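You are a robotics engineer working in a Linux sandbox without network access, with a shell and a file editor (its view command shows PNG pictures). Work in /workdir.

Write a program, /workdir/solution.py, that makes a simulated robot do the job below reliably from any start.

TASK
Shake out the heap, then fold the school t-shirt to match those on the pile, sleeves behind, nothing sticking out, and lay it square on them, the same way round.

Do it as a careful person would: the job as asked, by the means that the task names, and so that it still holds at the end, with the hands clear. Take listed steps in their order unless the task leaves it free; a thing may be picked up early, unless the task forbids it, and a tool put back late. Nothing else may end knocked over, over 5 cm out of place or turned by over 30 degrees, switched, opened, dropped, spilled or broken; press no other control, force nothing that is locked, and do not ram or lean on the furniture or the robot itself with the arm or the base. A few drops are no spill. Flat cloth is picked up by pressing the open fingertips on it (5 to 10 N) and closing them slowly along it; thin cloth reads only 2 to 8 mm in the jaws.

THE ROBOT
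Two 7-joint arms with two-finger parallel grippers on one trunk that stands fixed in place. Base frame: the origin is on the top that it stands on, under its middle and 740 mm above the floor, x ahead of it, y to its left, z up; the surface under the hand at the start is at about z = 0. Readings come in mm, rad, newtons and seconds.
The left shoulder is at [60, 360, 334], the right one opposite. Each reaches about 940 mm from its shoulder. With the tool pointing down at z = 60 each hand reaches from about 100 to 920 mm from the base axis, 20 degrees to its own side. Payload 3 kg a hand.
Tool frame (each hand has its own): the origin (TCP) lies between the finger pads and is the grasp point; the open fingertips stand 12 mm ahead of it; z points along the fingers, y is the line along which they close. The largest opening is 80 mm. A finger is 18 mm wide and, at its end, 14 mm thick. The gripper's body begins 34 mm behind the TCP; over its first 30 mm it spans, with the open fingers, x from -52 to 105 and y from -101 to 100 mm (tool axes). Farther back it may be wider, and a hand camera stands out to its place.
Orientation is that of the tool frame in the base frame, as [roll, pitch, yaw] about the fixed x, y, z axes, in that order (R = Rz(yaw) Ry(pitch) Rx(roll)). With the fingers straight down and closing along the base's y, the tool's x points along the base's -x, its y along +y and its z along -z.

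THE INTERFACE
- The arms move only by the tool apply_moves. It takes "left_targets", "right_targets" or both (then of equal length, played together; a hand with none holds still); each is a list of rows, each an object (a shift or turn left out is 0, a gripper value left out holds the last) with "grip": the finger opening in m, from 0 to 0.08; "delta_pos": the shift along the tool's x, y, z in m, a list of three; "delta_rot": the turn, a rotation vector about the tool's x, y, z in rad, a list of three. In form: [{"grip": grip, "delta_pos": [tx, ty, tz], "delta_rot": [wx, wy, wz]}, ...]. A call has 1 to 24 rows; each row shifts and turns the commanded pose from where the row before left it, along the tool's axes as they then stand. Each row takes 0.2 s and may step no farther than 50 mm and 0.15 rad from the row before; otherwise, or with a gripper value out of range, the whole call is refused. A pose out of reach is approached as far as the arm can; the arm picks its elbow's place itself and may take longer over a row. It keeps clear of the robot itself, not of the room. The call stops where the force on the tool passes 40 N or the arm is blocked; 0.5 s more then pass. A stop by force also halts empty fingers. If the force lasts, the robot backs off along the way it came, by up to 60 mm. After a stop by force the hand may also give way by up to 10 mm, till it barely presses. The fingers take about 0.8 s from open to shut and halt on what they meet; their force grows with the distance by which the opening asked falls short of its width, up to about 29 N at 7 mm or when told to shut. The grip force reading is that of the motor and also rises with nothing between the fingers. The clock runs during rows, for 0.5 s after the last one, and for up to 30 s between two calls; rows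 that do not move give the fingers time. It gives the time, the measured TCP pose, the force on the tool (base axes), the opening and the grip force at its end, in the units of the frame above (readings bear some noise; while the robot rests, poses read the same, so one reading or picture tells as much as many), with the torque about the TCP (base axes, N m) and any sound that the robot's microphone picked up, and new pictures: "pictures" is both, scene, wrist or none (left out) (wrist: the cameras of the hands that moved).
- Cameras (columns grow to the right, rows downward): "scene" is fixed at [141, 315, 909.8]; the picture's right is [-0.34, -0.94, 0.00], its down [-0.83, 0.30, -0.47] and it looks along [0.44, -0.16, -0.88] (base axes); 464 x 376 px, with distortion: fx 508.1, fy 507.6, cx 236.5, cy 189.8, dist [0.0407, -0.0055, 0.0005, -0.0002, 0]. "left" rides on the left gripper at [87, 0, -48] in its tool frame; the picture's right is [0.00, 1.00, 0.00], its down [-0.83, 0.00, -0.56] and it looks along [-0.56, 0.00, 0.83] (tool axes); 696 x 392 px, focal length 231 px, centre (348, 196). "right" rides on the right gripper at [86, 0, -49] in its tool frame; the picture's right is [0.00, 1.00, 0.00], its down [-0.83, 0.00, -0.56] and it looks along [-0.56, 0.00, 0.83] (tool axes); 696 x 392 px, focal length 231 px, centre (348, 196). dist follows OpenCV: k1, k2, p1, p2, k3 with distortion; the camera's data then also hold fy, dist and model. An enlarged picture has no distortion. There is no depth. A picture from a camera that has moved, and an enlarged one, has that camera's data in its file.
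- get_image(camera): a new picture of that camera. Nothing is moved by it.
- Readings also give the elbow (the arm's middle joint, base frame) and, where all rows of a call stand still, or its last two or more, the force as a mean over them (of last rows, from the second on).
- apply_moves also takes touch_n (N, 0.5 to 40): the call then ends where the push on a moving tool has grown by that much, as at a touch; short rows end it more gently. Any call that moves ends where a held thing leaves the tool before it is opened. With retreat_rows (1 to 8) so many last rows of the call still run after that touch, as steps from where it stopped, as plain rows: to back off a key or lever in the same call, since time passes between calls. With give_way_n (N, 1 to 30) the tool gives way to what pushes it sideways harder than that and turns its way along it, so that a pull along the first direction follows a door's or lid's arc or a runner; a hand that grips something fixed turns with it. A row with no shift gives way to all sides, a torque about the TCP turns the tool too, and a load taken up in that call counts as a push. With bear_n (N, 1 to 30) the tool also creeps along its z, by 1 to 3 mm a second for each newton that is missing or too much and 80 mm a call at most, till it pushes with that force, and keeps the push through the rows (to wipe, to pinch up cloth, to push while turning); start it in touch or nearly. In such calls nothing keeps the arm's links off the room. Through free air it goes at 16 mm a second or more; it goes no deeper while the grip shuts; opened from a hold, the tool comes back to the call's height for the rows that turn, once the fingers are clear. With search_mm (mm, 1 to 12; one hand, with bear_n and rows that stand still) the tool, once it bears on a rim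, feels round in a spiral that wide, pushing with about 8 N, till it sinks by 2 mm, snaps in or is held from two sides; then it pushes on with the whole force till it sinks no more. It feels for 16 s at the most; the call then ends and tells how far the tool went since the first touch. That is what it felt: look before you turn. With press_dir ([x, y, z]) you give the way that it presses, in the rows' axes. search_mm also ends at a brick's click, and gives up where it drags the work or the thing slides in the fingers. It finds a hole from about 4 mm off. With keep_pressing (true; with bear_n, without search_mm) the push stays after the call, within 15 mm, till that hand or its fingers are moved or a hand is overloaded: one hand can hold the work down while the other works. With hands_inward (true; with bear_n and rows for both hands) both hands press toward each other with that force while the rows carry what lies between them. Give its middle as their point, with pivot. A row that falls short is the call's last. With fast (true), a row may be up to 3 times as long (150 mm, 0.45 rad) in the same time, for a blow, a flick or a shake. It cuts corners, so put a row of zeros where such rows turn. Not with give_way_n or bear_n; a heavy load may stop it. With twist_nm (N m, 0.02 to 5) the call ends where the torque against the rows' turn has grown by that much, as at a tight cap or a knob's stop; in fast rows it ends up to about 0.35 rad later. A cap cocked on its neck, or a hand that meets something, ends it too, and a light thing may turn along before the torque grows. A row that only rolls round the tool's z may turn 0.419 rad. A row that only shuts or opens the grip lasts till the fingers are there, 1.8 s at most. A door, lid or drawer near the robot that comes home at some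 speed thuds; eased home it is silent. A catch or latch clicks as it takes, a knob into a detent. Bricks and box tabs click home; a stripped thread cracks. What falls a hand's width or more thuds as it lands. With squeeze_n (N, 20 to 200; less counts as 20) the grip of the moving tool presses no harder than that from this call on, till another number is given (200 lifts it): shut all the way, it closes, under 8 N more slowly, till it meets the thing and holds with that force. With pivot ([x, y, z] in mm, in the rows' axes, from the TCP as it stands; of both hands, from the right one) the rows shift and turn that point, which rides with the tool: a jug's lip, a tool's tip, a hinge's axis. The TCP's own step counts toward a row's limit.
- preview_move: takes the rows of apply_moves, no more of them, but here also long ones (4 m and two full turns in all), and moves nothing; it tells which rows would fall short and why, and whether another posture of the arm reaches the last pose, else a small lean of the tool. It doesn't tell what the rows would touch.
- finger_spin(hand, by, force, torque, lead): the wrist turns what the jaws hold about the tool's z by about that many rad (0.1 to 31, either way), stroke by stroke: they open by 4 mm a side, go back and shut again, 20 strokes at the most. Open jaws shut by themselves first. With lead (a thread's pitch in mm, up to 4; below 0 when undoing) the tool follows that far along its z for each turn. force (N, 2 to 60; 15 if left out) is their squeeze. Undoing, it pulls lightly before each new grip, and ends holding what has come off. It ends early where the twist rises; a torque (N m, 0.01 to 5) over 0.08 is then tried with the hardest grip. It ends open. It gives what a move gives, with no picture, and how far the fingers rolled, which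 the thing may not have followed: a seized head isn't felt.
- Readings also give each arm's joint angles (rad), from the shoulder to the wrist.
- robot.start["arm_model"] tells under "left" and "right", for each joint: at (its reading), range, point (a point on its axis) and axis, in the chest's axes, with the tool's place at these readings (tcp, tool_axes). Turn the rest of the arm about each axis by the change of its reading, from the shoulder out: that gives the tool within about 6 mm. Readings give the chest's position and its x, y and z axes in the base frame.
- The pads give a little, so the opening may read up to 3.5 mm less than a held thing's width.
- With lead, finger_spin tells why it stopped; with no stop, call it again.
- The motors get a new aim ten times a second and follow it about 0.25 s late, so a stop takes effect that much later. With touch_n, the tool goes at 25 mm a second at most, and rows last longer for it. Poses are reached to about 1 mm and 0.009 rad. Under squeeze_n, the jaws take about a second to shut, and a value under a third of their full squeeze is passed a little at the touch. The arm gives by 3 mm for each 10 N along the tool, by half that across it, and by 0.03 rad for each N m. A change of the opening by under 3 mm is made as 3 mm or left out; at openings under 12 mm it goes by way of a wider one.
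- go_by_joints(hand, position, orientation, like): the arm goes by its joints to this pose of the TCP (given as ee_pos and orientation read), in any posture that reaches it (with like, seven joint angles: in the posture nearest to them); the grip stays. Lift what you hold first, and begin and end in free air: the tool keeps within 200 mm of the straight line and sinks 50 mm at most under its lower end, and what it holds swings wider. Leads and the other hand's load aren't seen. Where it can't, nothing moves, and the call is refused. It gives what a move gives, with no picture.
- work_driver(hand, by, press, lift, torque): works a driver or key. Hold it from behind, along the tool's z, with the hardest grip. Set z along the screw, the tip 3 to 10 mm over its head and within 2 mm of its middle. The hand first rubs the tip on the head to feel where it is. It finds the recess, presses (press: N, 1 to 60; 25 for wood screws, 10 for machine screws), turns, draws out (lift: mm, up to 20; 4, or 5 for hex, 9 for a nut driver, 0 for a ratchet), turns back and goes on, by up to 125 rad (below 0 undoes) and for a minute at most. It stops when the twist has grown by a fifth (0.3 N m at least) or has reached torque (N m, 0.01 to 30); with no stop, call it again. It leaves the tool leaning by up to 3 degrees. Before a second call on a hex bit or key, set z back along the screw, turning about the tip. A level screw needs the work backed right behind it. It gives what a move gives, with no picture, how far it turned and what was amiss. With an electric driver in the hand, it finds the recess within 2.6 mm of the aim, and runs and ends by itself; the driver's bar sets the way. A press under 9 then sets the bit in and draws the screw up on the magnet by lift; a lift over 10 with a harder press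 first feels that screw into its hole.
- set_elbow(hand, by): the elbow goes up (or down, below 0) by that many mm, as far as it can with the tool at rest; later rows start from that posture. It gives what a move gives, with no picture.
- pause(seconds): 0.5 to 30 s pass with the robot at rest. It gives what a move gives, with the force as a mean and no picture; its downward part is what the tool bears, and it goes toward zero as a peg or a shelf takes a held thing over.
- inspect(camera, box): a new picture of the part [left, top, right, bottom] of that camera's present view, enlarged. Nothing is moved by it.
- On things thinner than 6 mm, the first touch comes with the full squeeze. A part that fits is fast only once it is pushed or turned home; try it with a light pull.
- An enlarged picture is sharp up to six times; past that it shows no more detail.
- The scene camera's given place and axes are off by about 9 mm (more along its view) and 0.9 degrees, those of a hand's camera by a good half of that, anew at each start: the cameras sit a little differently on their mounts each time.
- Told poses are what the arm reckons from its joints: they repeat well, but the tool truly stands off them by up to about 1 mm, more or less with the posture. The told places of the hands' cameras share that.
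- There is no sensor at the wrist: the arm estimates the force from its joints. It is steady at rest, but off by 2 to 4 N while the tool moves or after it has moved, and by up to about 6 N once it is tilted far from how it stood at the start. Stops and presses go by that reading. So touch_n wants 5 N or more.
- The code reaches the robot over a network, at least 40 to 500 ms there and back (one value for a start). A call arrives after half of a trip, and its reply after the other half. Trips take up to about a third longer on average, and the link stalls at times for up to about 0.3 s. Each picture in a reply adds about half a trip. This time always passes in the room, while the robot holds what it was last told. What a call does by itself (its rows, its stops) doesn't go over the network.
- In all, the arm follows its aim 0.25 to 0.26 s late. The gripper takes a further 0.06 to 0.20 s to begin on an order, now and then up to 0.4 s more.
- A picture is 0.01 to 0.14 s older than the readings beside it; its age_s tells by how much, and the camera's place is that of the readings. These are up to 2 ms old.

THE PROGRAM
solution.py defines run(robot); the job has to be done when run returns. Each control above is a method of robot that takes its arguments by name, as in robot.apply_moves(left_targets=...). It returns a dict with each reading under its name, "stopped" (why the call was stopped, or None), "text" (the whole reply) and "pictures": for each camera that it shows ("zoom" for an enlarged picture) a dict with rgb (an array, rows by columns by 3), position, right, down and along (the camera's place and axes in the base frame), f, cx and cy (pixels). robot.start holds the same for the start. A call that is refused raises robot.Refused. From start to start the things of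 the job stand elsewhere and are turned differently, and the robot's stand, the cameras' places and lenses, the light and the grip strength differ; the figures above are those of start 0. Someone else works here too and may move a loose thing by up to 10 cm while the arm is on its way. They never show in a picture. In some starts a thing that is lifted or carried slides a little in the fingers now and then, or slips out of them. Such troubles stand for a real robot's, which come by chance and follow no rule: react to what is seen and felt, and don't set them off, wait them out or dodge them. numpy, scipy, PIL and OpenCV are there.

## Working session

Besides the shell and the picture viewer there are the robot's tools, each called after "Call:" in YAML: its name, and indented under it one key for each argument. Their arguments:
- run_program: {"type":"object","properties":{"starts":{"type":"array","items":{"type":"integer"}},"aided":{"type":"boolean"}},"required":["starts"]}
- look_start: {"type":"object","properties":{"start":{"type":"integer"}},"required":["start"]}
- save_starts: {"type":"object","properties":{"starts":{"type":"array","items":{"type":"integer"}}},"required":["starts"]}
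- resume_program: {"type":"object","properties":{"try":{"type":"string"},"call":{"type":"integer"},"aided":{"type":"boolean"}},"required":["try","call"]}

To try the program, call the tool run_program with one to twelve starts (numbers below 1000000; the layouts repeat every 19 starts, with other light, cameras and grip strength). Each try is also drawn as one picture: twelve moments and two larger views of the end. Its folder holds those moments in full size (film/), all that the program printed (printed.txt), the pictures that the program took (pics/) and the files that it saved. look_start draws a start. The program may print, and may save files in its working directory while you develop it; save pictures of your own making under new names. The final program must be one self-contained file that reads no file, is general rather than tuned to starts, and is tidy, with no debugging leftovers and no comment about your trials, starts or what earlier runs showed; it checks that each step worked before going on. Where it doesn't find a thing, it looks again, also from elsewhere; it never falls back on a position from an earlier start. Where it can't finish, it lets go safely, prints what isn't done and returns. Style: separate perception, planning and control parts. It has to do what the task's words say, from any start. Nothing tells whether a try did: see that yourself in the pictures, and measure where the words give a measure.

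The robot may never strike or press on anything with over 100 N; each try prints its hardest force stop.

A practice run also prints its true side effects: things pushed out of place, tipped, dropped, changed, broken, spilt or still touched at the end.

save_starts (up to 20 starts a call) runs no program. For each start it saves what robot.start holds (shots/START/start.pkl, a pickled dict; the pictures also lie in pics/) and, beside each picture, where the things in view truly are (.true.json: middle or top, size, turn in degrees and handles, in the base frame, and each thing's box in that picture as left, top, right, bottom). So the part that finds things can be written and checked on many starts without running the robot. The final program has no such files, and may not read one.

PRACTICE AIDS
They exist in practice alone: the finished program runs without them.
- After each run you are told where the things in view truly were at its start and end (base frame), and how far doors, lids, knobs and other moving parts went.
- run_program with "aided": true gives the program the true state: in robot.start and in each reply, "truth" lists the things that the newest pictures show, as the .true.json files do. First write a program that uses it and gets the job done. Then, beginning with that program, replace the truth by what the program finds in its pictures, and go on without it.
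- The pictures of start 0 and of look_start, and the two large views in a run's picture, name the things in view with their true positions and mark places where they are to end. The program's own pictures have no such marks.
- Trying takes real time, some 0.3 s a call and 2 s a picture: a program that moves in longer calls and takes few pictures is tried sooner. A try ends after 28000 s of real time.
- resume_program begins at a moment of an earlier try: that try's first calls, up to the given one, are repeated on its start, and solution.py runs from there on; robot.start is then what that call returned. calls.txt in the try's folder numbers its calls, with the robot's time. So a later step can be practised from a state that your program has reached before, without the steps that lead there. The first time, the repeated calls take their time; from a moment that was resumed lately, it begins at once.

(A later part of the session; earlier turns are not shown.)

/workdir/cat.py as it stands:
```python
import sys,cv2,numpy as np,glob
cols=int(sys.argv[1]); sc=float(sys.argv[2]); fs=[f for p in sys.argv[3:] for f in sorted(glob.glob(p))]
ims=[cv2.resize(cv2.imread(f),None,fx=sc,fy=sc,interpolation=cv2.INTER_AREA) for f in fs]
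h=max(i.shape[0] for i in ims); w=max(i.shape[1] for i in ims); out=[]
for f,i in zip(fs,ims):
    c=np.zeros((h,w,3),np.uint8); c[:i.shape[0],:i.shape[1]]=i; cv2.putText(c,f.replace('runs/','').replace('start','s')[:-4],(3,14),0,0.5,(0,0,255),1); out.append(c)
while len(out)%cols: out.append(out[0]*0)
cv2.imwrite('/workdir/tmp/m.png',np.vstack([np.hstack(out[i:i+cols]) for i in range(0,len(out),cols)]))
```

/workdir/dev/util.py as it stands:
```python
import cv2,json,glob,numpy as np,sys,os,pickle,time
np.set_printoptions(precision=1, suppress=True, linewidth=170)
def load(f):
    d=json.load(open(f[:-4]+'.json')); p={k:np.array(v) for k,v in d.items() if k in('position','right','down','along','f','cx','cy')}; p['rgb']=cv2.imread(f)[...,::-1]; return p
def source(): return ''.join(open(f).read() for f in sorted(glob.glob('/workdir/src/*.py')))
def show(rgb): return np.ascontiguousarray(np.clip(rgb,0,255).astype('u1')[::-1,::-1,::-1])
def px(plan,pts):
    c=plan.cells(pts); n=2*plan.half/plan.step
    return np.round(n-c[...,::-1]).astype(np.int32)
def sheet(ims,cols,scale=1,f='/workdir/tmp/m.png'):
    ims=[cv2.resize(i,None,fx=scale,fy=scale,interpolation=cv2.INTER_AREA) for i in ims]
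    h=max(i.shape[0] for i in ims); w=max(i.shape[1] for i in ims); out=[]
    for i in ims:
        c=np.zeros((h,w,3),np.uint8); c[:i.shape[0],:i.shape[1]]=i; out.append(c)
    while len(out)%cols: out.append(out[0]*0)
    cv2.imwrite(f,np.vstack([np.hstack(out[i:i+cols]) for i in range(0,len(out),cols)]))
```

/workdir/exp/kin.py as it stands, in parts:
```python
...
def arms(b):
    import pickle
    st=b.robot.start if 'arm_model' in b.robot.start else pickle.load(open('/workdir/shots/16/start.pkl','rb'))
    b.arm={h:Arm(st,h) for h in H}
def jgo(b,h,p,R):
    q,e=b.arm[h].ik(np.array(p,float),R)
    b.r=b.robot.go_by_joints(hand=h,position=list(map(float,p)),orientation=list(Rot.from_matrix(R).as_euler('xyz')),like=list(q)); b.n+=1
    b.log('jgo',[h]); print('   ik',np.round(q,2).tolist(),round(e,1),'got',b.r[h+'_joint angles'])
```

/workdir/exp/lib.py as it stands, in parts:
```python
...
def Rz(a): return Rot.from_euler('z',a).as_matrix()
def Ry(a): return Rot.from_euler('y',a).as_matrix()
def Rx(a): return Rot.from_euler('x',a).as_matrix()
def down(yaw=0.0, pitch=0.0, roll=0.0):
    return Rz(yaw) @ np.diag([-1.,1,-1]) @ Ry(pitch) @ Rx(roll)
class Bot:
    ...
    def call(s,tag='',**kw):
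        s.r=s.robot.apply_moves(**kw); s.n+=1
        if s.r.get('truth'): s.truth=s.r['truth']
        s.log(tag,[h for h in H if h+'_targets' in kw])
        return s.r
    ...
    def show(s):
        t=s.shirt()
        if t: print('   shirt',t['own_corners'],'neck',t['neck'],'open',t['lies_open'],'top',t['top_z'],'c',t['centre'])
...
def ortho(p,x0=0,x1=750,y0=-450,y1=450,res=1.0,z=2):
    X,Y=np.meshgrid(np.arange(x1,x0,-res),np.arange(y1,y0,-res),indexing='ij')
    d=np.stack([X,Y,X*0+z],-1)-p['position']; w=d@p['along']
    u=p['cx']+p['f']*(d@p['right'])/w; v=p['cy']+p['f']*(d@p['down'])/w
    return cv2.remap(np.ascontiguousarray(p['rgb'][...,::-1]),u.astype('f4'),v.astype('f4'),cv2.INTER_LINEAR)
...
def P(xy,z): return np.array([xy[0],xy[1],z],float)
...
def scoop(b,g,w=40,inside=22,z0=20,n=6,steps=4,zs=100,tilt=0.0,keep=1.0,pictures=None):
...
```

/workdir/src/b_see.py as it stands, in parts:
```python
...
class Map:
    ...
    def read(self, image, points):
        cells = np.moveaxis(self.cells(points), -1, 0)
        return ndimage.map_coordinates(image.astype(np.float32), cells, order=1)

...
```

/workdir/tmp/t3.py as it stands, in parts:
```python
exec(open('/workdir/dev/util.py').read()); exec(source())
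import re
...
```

```bash
cd /workdir; cut -c1-230 runs/028_start35/log.txt | tail -16; tail -3 runs/028_start35/calls.txt | cut -c1-100; python3 cat.py 2 0.8 runs/028_start35/o[45].png
```

```text
   shirt [[607.0, 61.0, 13.0], [578.0, -36.0, 21.0], [298.0, -55.0, 18.0], [288.0, 46.0, 18.0]] neck [243.0, -8.0, 18.0] open 0.49 top 41.0 c [417.0, 9.0, 8.0]
#5 drag t=110.7 real=45 l:[214.7  82.9  24.7] F[ 1.8 -0.1  0.5] w2.9 r:[214.5 -61.3  24.5] F[2.8 0.1 0.3] w3.4 
#6 open t=112.0 real=55 l:[215.   83.   24.6] F[1.7 0.2 0.5] w39.9 r:[214.9 -61.3  24.5] F[ 2.7 -0.1  0.2] w40.3 
#7 up t=115.5 real=80 l:[214.2  83.4 144.3] F[ 1.7 -0.1 -0.4] w39.9 r:[214.9 -62.4 144.6] F[1.9 0.6 1.3] w40.3 
   shirt [[565.0, 50.0, 12.0], [532.0, -44.0, 21.0], [252.0, -56.0, 19.0], [244.0, 49.0, 14.0]] neck [184.0, -2.0, 2.0] open 0.51 top 40.0 c [372.0, 5.0, 8.0]
#8 over t=119.2 real=93 l:[564.1  88.   22.2] F[1.2 0.  2.3] w45.9 r:[566.9 -56.7  22.4] F[3.  0.6 3.4] w46.3 
#9 close t=121.5 real=116 l:[540.9  87.   19.9] F[ 1.9 -0.4  5. ] w5.3 r:[544.4 -56.5  21.3] F[3.5 0.5 6.1] w4.5 
   shirt [[558.0, 53.0, 26.0], [540.0, -36.0, 8.0], [257.0, -57.0, 19.0], [248.0, 48.0, 14.0]] neck [185.0, -3.0, 2.0] open 0.5 top 37.0 c [374.0, 5.0, 7.0]
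#10 over t=126.0 real=156 l:[244.9  82.5  35.3] F[-0.2 -0.1  2. ] w5.0 r:[244.3 -60.7  34.3] F[2.3 0.1 1.2] w4.3 
   shirt [[261.0, 48.0, 39.0], [238.0, -35.0, 22.0], [252.0, -54.0, 6.0], [247.0, 47.0, 11.0]] neck [185.0, -3.0, 2.0] open 0.27 top 53.0 c [294.0, 5.0, 13.0]
#11 open t=131.7 real=208 l:[244.6  82.5  35.4] F[-0.5 -0.2  1.3] w40.0 r:[243.8 -61.   34.4] F[2.3 0.  0.5] w40.3 
#12 up t=133.3 real=220 l:[244.7  82.  154.6] F[ 0.1 -1.4 -0.5] w40.0 r:[244.  -61.  154.3] F[ 0.7 -0.1  0.8] w40.3 
#13 apart t=135.0 real=226 l:[401.  130.4 249.7] F[-1.4  0.9 -0.1] w40.0 r:[ 400.  -129.8  250.3] F[1.8 1.1 0. ] w40.3 
#14 look t=139.0 real=231 l:[378.4 479.3 350.3] F[0.4 1.5 0.3] w79.9 r:[469.9  -0.  418.9] F[ 0.2 -0.7 -0.1] w79.9 
   shirt [[215.0, 34.0, 19.0], [247.0, -37.0, 23.0], [250.0, -54.0, 9.0], [249.0, 47.0, 13.0]] neck [186.0, -2.0, 2.0] open 0.27 top 52.0 c [295.0, 4.0, 14.0]
   rect pack [292.6   2.  214.1 206.8  -1.6] fill 0.873
47 135.0 s apply_moves
48 139.0 s apply_moves
49 139.4 s inspect
```

View /workdir/tmp/m.png

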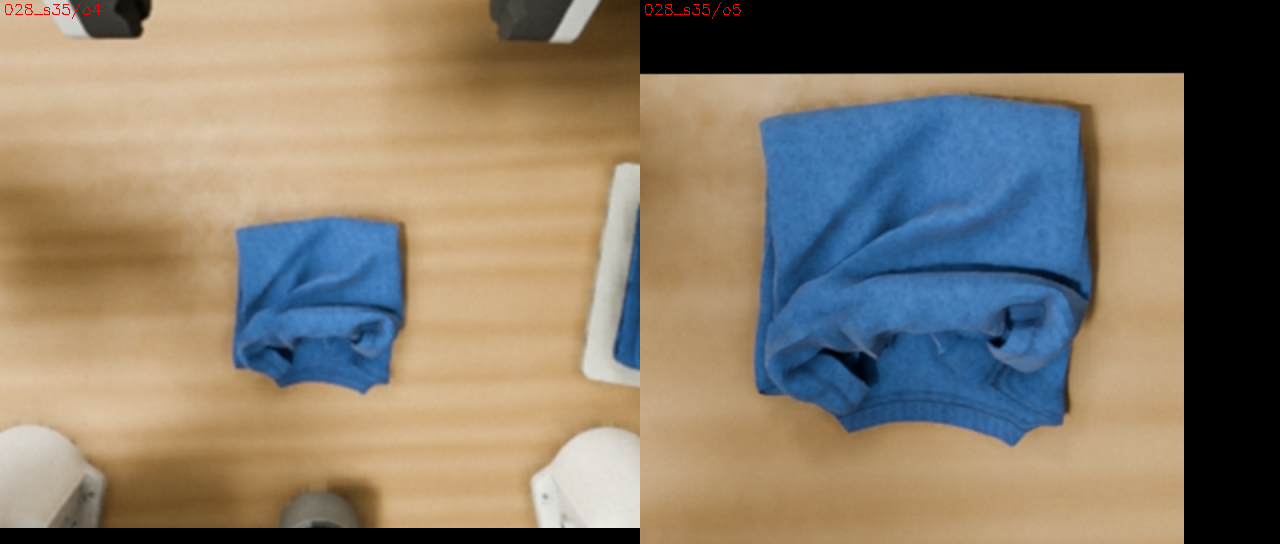

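```bash
cd /workdir; cat > exp/e15.py <<'E'
def run(robot):
    b=Bot(robot); arms(b)
    a=-0.02; u=np.array([1.,a]); v=np.array([-u[1],u[0]])
    e=np.array([186.,2.]); g={'left':(e+v*72,u,down(a-np.pi/2)),'right':(e-v*72,u,down(a+np.pi/2))}
    jgo(b,'right',P(e-v*110+u*90,200),g['right'][2]); jgo(b,'left',P(e+v*110+u*90,200),g['left'][2])
    scoop(b,g,z0=30,w=62,inside=70,keep=0.8,steps=6); b.show()
    pc=np.array([315,-460.]); pa=np.radians(-7); pu=np.array([np.cos(pa),np.sin(pa)]); pv=np.array([-pu[1],pu[0]])
    def key(q,an,z,tilt,lean):
        vv=np.array([-np.sin(an),np.cos(an)])
        return {h:(P(q+s*72*vv,z),Rz(an)@Ry(tilt)@Rx(-lean*(h=='left'))@down(-s*np.pi/2)) for h,s in (('left',1),('right',-1))}
    def go(tag,ks,**kw): b.go(tag,**{h:[k[h] for k in ks] for h in H},**kw); b.show()
    q=e+u*64
    go('lift',[key(q+u*25,a,100,0,0),key(q+u*90,a,180,0.2,0),key(q+u*140,a,265,0.3,0)],step=35,pictures='wrist')
    go('over',[key(np.array([370,-230.]),pa/2,275,0.4,0.2),key(pc-pu*20,pa,270,0.6,0.5),key(pc-pu*85,pa,250,0.75,0.5)],step=35,pictures='wrist')
    end=pc+pu*(108-64)
    go('lay',[key(pc-pu*85,pa,215,0.75,0.5),key(pc-pu*45,pa,180,0.6,0.5),key(end-pu*25,pa,115,0.3,0.45),key(end,pa,84,0.2,0.4)],step=20,pictures='wrist')
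    b.call('open',**{h+'_targets':[{'grip':0.05}] for h in H})
    go('up',[key(end+pu*25,pa,100,0.2,0.4),key(end+pu*50,pa,130,0,0.4),key(end+pu*50,pa,200,0,0.4)],step=30)
    b.go('away',left=([420,100,300],down(-0.8)))
    b.go('look',right=([430,-480,400],down(-0.2,0.55),80),pictures='wrist'); b.show()
    cv2.imwrite('o5.png',ortho(b.r['pictures']['right'],100,560,-700,-220,z=62,res=.7))
E
cat exp/lib.py exp/kin.py exp/e15.py > solution.py
```

```text
(no output)
```

Call:
resume_program:
  try: "028_start35"
  call: 49
  aided: true

```text
start 35: the program ran to its end; ended at 167 s after 11 calls; force stops 0; side effects: none; picture: runs/029_start35/film.png
truly, at the start (base frame, mm): blue school t-shirt middle [557.0, 304.0, 32.0], its own corners (two of the hem, then the upper outer ends) [[478.0, 316.0, 1.0], [551.0, 309.0, 1.0], [585.0, 198.0, 1.0], [519.0, 391.0, 1.0]], the middle of its top edge [634.0, 265.0, 5.0], 21% lying open; dial middle [800.0, -140.0, 208.0], turned to 0.0 degrees (shut 0.0, open 355.0); kitchen timer middle [800.0, -140.0, 177.0], turned 0.0 degrees
truly, at the end (base frame, mm): blue school t-shirt middle [359.0, -242.0, 24.0], its own corners (two of the hem, then the upper outer ends) [[355.0, -235.0, 34.0], [357.0, -351.0, 32.0], [355.0, -317.0, 28.0], [319.0, -229.0, 2.0]], the middle of its top edge [291.0, -334.0, 8.0], 22% lying open; folded school t-shirt middle [315.0, -460.0, 39.0], turned -97.0 degrees; folded school t-shirt middle [313.0, -463.0, 18.0], turned -100.0 degrees; laundry board middle [313.0, -457.0, 4.0], turned -99.0 degrees
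truly, parts that move: dial turns from 0 (shut) to 355 (open) degrees: 0 at the start, 0 to 0 on the way, 0 at the end; gadget drawer slides from 0 (shut) to 390 (open) mm: 0 at the start, 0 to 0 on the way, 0 at the end
```

```bash
cd /workdir; cut -c1-230 runs/029_start35/log.txt | tail -18;  python3 cat.py 3 0.6 runs/029_start35/o5.png $(ls runs/029_start35/pics/*.png | tail -7 | head -5)
```

```text
   ik [0.86, -0.45, -0.0, 2.92, -0.0, 0.68, -0.69] 0.0 got [0.878, -0.452, -0.016, 2.916, -0.01, 0.681, -0.679]
#2 jgo t=145.8 real=7 l:[278.1 110.  199.6] F[1.7 0.9 1.1] w79.9 
   ik [0.85, -0.44, -0.0, 2.91, 0.0, 0.68, -0.74] 0.0 got [0.84, -0.442, 0.017, 2.908, 0.009, 0.675, -0.74]
#3 over t=147.5 real=12 l:[226.8  72.4  31.2] F[0.5 0.7 0.9] w62.0 r:[223.9 -69.6  30.3] F[ 1.3 -1.   1.3] w62.0 
#4 close t=150.1 real=33 l:[251.1  72.4  24.7] F[-2.9  0.8  4.5] w7.1 r:[248.3 -70.   24.7] F[ 0.1 -0.5  5.2] w6.9 
   shirt [[233.0, 36.0, 27.0], [249.0, -55.0, 24.0], [261.0, -52.0, 5.0], [255.0, 45.0, 7.0]] neck [206.0, -12.0, 15.0] open 0.26 top 44.0 c [302.0, 4.0, 12.0]
#5 lift t=153.6 real=59 l:[391.6  70.6 263.6] F[-0.7 -0.6  0.4] w6.9 r:[389.  -74.9 264.1] F[ 0.9  0.6 -0.1] w6.3 
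   shirt [[376.0, 33.0, 269.0], [389.0, -59.0, 264.0], [379.0, -60.0, 227.0], [342.0, -10.0, 1.0]] neck [331.0, -97.0, 179.0] open 0.14 top 274.0 c [383.0, -20.0, 152.0]
#6 over t=158.1 real=93 l:[ 376.8 -142.1  275.5] F[-0.3 -1.3  0.2] w6.9 r:[ 363.8 -301.4  274.6] F[ 0.8 -0.4 -0.2] w6.2  left hand out of reach, approached as far as the arm can: row 7 (row 7: joint 1 at its end (1 is at the shoul
   shirt [[363.0, -178.0, 290.0], [364.0, -286.0, 275.0], [352.0, -286.0, 239.0], [329.0, -221.0, 1.0]] neck [303.0, -318.0, 191.0] open 0.14 top 293.0 c [359.0, -241.0, 164.0]
#7 lay t=159.1 real=106 l:[ 376.7 -143.6  274.2] F[ 0.2 -0.9  0.3] w6.9 r:[ 354.7 -317.4  270.3] F[0.6 0.5 0.8] w6.2  left hand out of reach, approached as far as the arm can: row 1 (row 1: joint 1 at its end (1 is at the shoulder
   shirt [[363.0, -180.0, 289.0], [355.0, -302.0, 271.0], [341.0, -301.0, 236.0], [320.0, -228.0, 1.0]] neck [295.0, -333.0, 185.0] open 0.14 top 292.0 c [351.0, -250.0, 163.0]
#8 open t=160.7 real=127 l:[ 376.5 -143.8  274.1] F[ 0.4 -0.7  0.6] w49.8 r:[ 354.7 -317.2  270.2] F[0.7 0.4 1.1] w50.3 
#9 up t=161.6 real=134 l:[ 377.1 -144.6  274.3] F[ 0.3 -0.3  0.2] w49.8 r:[ 356.  -337.2  255.6] F[0.3 0.5 1.6] w50.3  left hand out of reach, approached as far as the arm can: row 1 (row 1: joint 1 at its end (1 is at the shoulde
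   shirt [[355.0, -235.0, 34.0], [357.0, -351.0, 32.0], [355.0, -317.0, 28.0], [319.0, -229.0, 2.0]] neck [291.0, -334.0, 8.0] open 0.22 top 83.0 c [359.0, -242.0, 24.0]
#10 away t=163.8 real=136 l:[420.2 100.4 299.5] F[ 0.2 -0.6  0.3] w49.8 
#11 look t=167.3 real=141 r:[ 429.1 -480.3  400.4] F[1.  0.4 0.1] w79.9 
   shirt [[355.0, -235.0, 34.0], [357.0, -351.0, 32.0], [355.0, -317.0, 28.0], [319.0, -229.0, 2.0]] neck [291.0, -334.0, 8.0] open 0.22 top 83.0 c [359.0, -242.0, 24.0]
```

View /workdir/tmp/m.png

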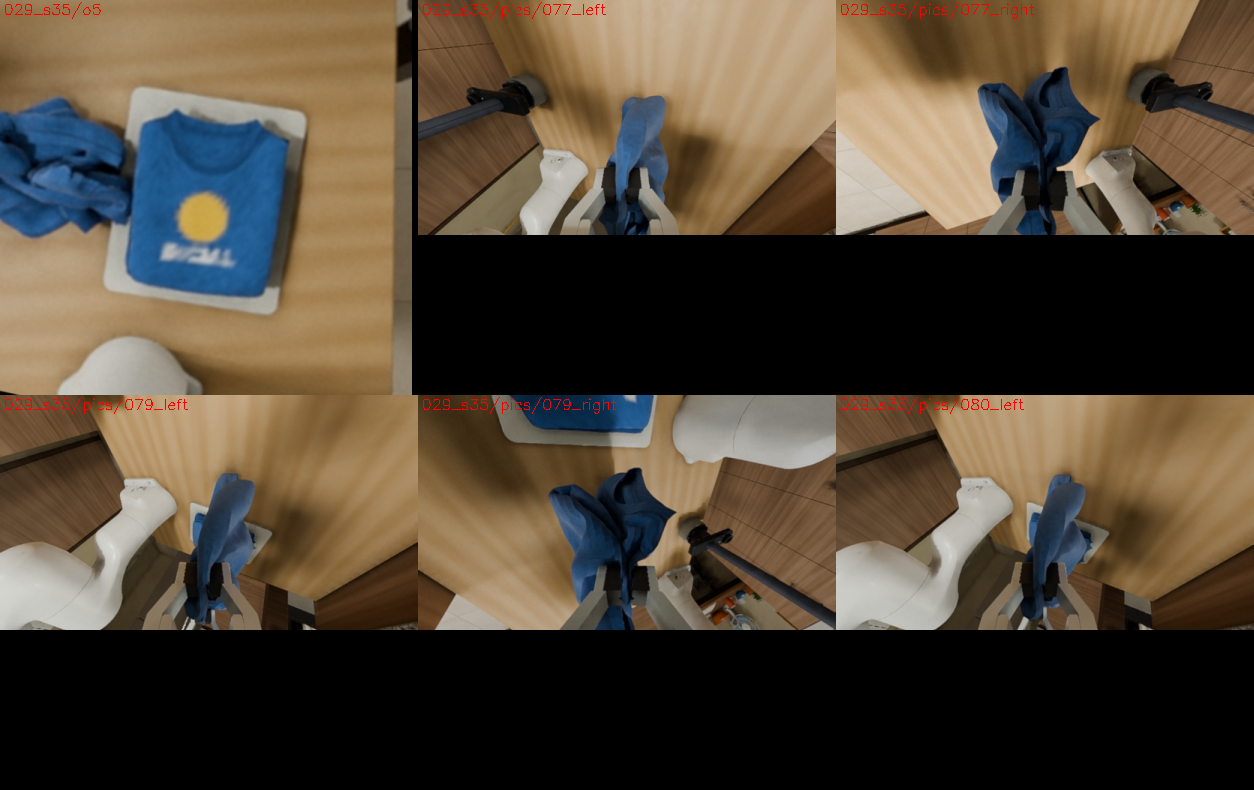

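```bash
cd /workdir; python3 - <<'E'
exec(open('dev/util.py').read())
ims=[]
for r in ('019','020','021','022'):
    im=cv2.imread(f'runs/{r}_start35/o5.png')[100:560,170:630].copy(); cv2.putText(im,r,(5,25),0,.8,(0,0,255),2); ims.append(im)
fs=sorted(glob.glob('runs/024_start35/pics/*right.png'))[-4:-1]+sorted(glob.glob('runs/019_start35/pics/*left.png'))[-3:-2]
ims+=[cv2.imread(f)[:,118:578] for f in fs]
sheet(ims,4,.8)
E
tail -22 runs/022_start35/solution.py | cut -c1-220
```

```text
    q,e=b.arm[h].ik(np.array(p,float),R)
    b.r=b.robot.go_by_joints(hand=h,position=list(map(float,p)),orientation=list(Rot.from_matrix(R).as_euler('xyz')),like=list(q)); b.n+=1
    b.log('jgo',[h]); print('   ik',np.round(q,2).tolist(),round(e,1),'got',b.r[h+'_joint angles'])
def run(robot):
    b=Bot(robot); arms(b); V=variant()
    X=np.array([1.,0]); Y=np.array([0,1.])
    if V==0: e,d,R,kw=np.array([383,10.]),X,down(np.pi/2),dict(w=50,inside=36,keep=0.3); a0=0
    if V==1: d=np.array([.77,.64]); e,R,kw=np.array([386,-88.]),down(np.pi/2+0.69),dict(w=54,inside=44,keep=0.3); a0=0.69
    if V==1: R=down(0.69-np.pi/2)
    jgo(b,'right',P(e,160),R)
    scoop(b,{'right':(e,d,R)},z0=26,**kw); b.show()
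    p=b.pose('right')[0][:2]
    if V==0: pts=[((370,5),24),((330,-30),24),((315,-100),24),((320,-200),24),((328,-280),50),((326,-335),85),((320,-400),80),((312,-480),72),((304,-560),70)]
    else: pts=[((390,-90),26),((365,-180),26),((350,-280),50),((340,-335),85),((327,-400),80),((311,-480),72),((290,-585),70)]
    path=[]; a=a0
    for q,z in pts:
        q=np.array(q,float); dl=np.linalg.norm(q-p); t=np.arctan2(*(p-q)[::-1]); a=t+2*np.arctan(np.tan((a-t)/2)*np.exp(-dl/150)); p=q
        path.append((P(q,z),Rz(a-a0)@R))
    b.go('drag',right=path[:-4],step=25); b.show(); b.pic('right')
    b.go('drag',right=path[-4:],step=25); b.show(); b.pic('right')
    release(b,['right'],w=50)
    top(b,'o5',(330,-380))
```

View /workdir/tmp/m.png

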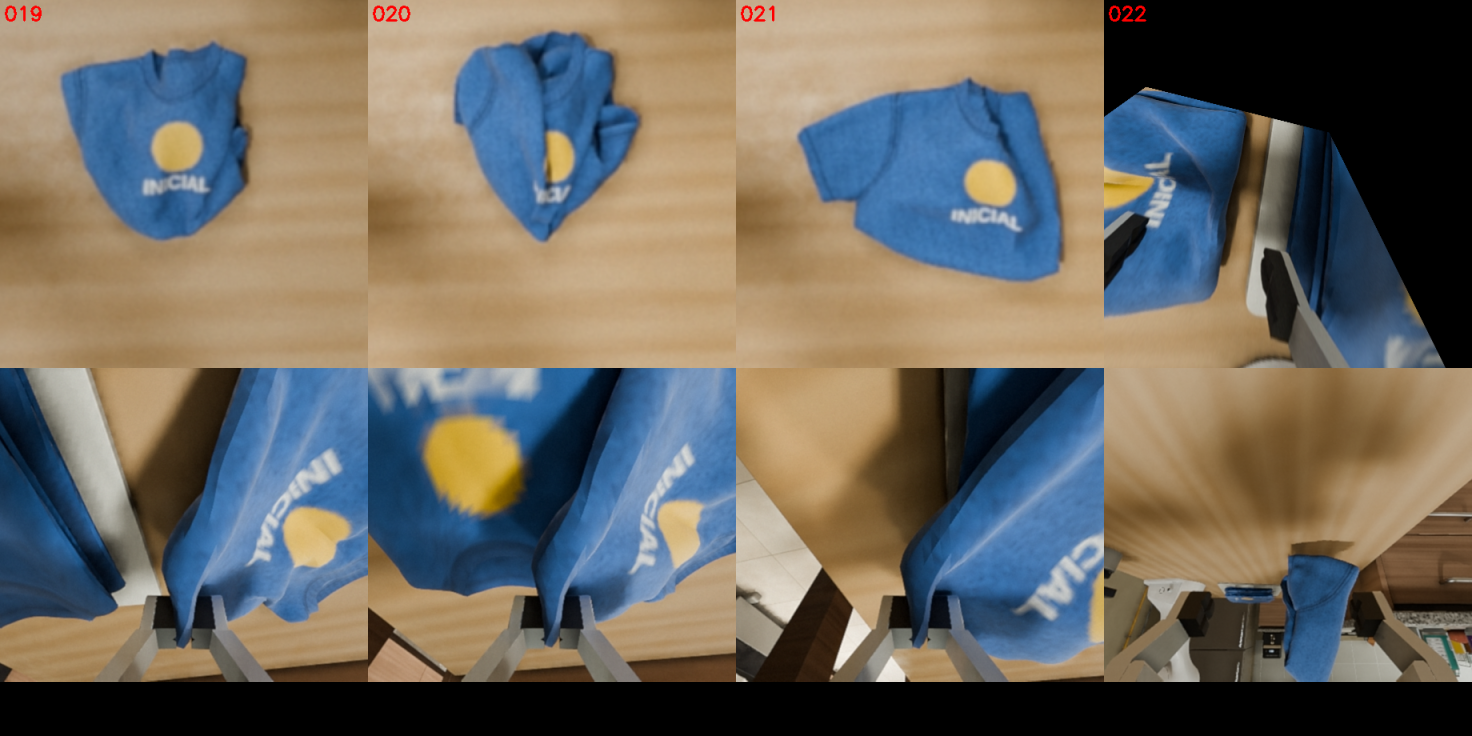

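```bash
cd /workdir; ls; wc -l src/*.py dev/*.py; cat mk.sh; cat src/a_base.py src/b_see.py
```

```text
__pycache__
cat.py
dev
exp
grid.py
mk.sh
mont.py
pics
runs
shots
solution.py
src
start0
tmp
   77 src/a_base.py
  184 src/b_see.py
  227 src/d_arm.py
  156 src/e_plan.py
  151 src/g_control.py
   80 src/h_job.py
   42 dev/collect.py
   18 dev/fake.py
   25 dev/hooks.py
   16 dev/util.py
   19 dev/views.py
  995 total
#!/bin/bash
cat /workdir/src/*.py "$@" > /workdir/solution.py; python3 -m py_compile /workdir/solution.py
"""Shake out a t-shirt, fold it like those on the pile and lay it on them.

Lengths are in mm and angles in rad, in the robot's base frame. The file has
five parts: geometry, perception, planning, control and the job itself.
"""
import itertools
from dataclasses import dataclass, field

import cv2
import numpy as np
from scipy import ndimage, optimize, signal
from scipy.spatial.transform import Rotation

HANDS = ("left", "right")


class Trouble(Exception):
    """A step did not work; the job looks again and goes on from what it sees."""


# ------------------------------------------------------------------ geometry

def unit(angle):
    return np.stack([np.cos(angle), np.sin(angle)], -1)


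def heading(vector):
    vector = np.asarray(vector)
    return np.arctan2(vector[..., 1], vector[..., 0])


def wrap(angle, about=0.0, period=2 * np.pi):
    return (angle - about + period / 2) % period - period / 2 + about


def norm(vector):
    return np.linalg.norm(vector, axis=-1)


@dataclass
class Frame:
    """A place and a heading on the table; local points are (ahead, left)."""
    origin: np.ndarray
    angle: float

    @property
    def axes(self):
        return unit(self.angle + np.array([0, np.pi / 2]))

    def world(self, points):
        return self.origin + np.asarray(points, float) @ self.axes

    def local(self, points):
        return (np.asarray(points, float) - self.origin) @ self.axes.T


@dataclass
class Box:
    """A rectangle on the table, centred on its frame."""
    frame: Frame
    size: np.ndarray

    def corners(self):
        return self.frame.world(np.array([[1, 1], [-1, 1], [-1, -1], [1, -1]]) * self.size / 2)

    def distance(self, points):
        """Distance from the outline, below zero inside."""
        over = np.abs(self.frame.local(points)) - self.size / 2
        return norm(np.maximum(over, 0)) + np.minimum(over.max(-1), 0)

    def grown(self, by):
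        return Box(self.frame, self.size + 2 * by)

    @staticmethod
    def between(frame, low, high):
        low, high = np.asarray(low, float), np.asarray(high, float)
        return Box(Frame(frame.world((low + high) / 2), frame.angle), high - low)


# ---------------------------------------------------------------- perception

RING_STEP = 2.0     # spacing of the points of an outline
PILE_TOP = 50.0


@dataclass
class Map:
    """A square top view of a level plane; rows run ahead, columns to the left."""
    frame: Frame
    half: float
    step: float = 1.0

    def points(self):
        ticks = np.arange(-self.half, self.half + self.step / 2, self.step)
        return self.frame.world(np.stack(np.meshgrid(ticks, ticks, indexing="ij"), -1))

    def world(self, cells):
        return self.frame.world(np.asarray(cells) * self.step - self.half)

    def cells(self, points):
        return (self.frame.local(points) + self.half) / self.step

    def read(self, image, points):
        cells = np.moveaxis(self.cells(points), -1, 0)
        return ndimage.map_coordinates(image.astype(np.float32), cells, order=1)

    def draw(self, picture, z=0.0):
        """The picture laid out on the plane at height z, and where it covers it."""
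        column, row, seen = project(picture, self.points(), z)
        rgb = cv2.remap(np.ascontiguousarray(picture["rgb"]), column.astype(np.float32),
                        row.astype(np.float32), cv2.INTER_CUBIC, borderMode=cv2.BORDER_REPLICATE)
        return rgb.astype(np.float32), seen


def project(picture, points, z):
    """Column and row of table points at height z, and whether they are in view."""
    rays = np.concatenate([points, np.full_like(points[..., :1], z)], -1) - picture["position"]
    depth = np.maximum(rays @ picture["along"], 1.0)
    column = picture["cx"] + picture["f"] * (rays @ picture["right"]) / depth
    row = picture["cy"] + picture["f"] * (rays @ picture["down"]) / depth
    rows, columns = picture["rgb"].shape[:2]
    return column, row, (column > 1) & (column < columns - 2) & (row > 1) & (row < rows - 2)


def log_colour(rgb, blur):
    return np.log(cv2.GaussianBlur(rgb, (0, 0), blur) + 6)


def is_blue(rgb, blur=1.0):
    colour = log_colour(rgb, blur)
    return colour[..., 2] - colour[..., 0] > 0.28


def room_angle(pictures, centre):
    """The heading, up to quarter turns, that most straight lines around a point share."""
    plan = Map(Frame(centre, 0.0), 700, 4)
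    weight = np.zeros(180)
    for picture in pictures:
        rgb, seen = plan.draw(picture)
        grey = log_colour(rgb, 1.5).mean(-1)
        slope = np.stack(np.gradient(grey), -1)[ndimage.binary_erosion(seen, iterations=5)]
        bins = np.round(heading(slope) / (np.pi / 2) * 180).astype(int) % 180
        weight += np.bincount(bins, np.minimum(norm(slope), 0.04), 180)
    return wrap(ndimage.gaussian_filter1d(weight, 2, mode="wrap").argmax() * np.pi / 360, 0, np.pi / 2)


def table_region(picture, plan):
    """The smooth, warm-coloured stretch that surrounds the robot's foot, and what is in view."""
    colour = log_colour(picture["rgb"].astype(np.float32), 1.3)
    warmth = colour[..., 0] - colour[..., 2]
    grey = np.percentile(warmth[warmth > -0.2], 20)
    slope = np.hypot(*np.gradient(colour[..., 0]))
    smooth = ndimage.binary_opening((slope < 0.035) & (warmth > grey + 0.25), np.ones((5, 5)))
    column, row, seen = project(picture, plan.points(), 0.0)
    labels = ndimage.map_coordinates(ndimage.label(smooth)[0], [row, column], order=0) * seen
    near = labels[(norm(plan.points()) < 400) & (labels > 0)]
    return labels == (np.bincount(near).argmax() if len(near) else -1), seen


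def find_table(pictures):
    """The table top, as far as the pictures agree on it, or None."""
    plan = Map(Frame(np.zeros(2), 0.0), 1200, 5)
    votes, views = np.sum([table_region(picture, plan) for picture in pictures], 0)
    points = plan.points()[votes >= np.clip(views, 1, 2)]
    if len(points) * plan.step ** 2 < 1e5:
        return None
    frame = Frame(np.zeros(2), room_angle(pictures, points.mean(0)))
    low, high = np.percentile(frame.local(points), [0.1, 99.9], 0)
    return Box.between(frame, low, high).grown(10)


@dataclass
class Patch:
    """One connected piece of blue cloth in a top view."""
    plan: Map
    rgb: np.ndarray
    mask: np.ndarray
    whole: bool

    def __post_init__(self):
        self.area = self.mask.sum() * self.plan.step ** 2
        self.centre = self.plan.world(np.argwhere(self.mask).mean(0))
        contours = cv2.findContours(self.mask.astype(np.uint8), cv2.RETR_EXTERNAL, cv2.CHAIN_APPROX_NONE)[0]
        ring = self.plan.world(max(contours, key=len)[:, 0, ::-1])
        ring = ndimage.gaussian_filter1d(ring, 1.5, axis=0, mode="wrap")
        if cv2.contourArea(ring.astype(np.float32), True) < 0:
            ring = ring[::-1]
        along = np.r_[0, np.cumsum(norm(np.diff(ring, axis=0)))]
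        ticks = np.arange(0, along[-1], RING_STEP)
        self.ring = np.stack([np.interp(ticks, along, c) for c in ring.T], -1)

    def box(self):
        """The smallest rectangle around it, heading along its longer sides."""
        centre, size, degrees = cv2.minAreaRect(self.ring.astype(np.float32))
        angle = np.radians(degrees) + (np.pi / 2 if size[0] < size[1] else 0)
        return Box(Frame(np.array(centre), angle), np.array(sorted(size, reverse=True)))

    def marks(self):
        """The points of the chest print that show: those of the disc, and those of the lettering."""
        colour = log_colour(self.rgb, 0.8 / self.plan.step)
        inner = ndimage.binary_erosion(self.mask, iterations=max(1, int(4 / self.plan.step)))
        pale = inner & (colour[..., 0] > np.median(colour[..., 0][self.mask]) + 0.6)
        warmth = colour[..., 0] - colour[..., 2]
        disc = ndimage.binary_opening(pale & (warmth > 0.35), iterations=max(1, int(2 / self.plan.step)))
        rim = ndimage.binary_dilation(disc, iterations=max(2, int(7 / self.plan.step)))
        return [self.plan.world(np.argwhere(m)) for m in (disc, pale & ~rim & (warmth > -0.3))]


def find_patches(picture, plan, z, allowed=None):
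    """The pieces of blue cloth in a picture, taken to lie at height z, largest first."""
    rgb, seen = plan.draw(picture, z)
    blue = is_blue(rgb, 1.0 / plan.step) & seen
    if allowed is not None:
        blue &= allowed(plan.points())
    labels, count = ndimage.label(ndimage.binary_opening(ndimage.binary_fill_holes(blue), iterations=2))
    unseen = ~ndimage.binary_erosion(seen, iterations=3)
    masks = [labels == k for k in range(1, count + 1)]
    patches = [Patch(plan, rgb, m, not (m & unseen).any()) for m in masks if m.sum() * plan.step ** 2 > 6000]
    return sorted(patches, key=lambda patch: -patch.area)


def printed_box(patch):
    """The rectangle of a folded shirt that lies front up, heading toward its collar, or None."""
    box = patch.box()
    disc, letters = patch.marks()
    cell = patch.plan.step ** 2
    if len(disc) * cell < 500 or len(letters) * cell < 100 or patch.area < 0.8 * box.size.prod():
        return None
    quarters = round(wrap(heading(disc.mean(0) - np.median(letters, 0)) - box.frame.angle) / (np.pi / 2))
    size = box.size[::-1] if quarters % 2 else box.size
    return Box(Frame(box.frame.origin, wrap(box.frame.angle + quarters * np.pi / 2)), size)


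def find_pile(patches):
    """The pile among the patches: a folded shirt with a pale board showing around it."""
    for patch in patches:
        box = printed_box(patch)
        if box is None or not patch.whole or not 150 < box.size.min() < box.size.max() < 310:
            continue
        colour = log_colour(patch.rgb, 0.5)
        warmth = colour[..., 0] - colour[..., 2]
        away = box.distance(patch.plan.points())
        board, beyond = warmth[(away > 2) & (away < 14)], warmth[(away > 45) & (away < 70)]
        if np.percentile(board, 35) < np.median(beyond) - 0.15:
            return box
    return None


def find_tips(patch):
    """Where the outline comes to a point, as indices of the ring."""
    ring, span = patch.ring, int(30 / RING_STEP)
    turn = wrap(heading(np.roll(ring, -span, 0) - ring) - heading(ring - np.roll(ring, span, 0)))
    peaks = signal.find_peaks(np.tile(turn, 3), height=0.6, distance=span * 0.8)[0] - len(ring)
    return peaks[(peaks >= 0) & (peaks < len(ring))]


def inward(patch, point):
    """The heading from a point of the outline into the cloth."""
    cells = np.argwhere(patch.mask)
    near = cells[norm(cells - patch.plan.cells(point)) * patch.plan.step < 45]
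    return heading(patch.plan.world(near.mean(0)) - point)
```

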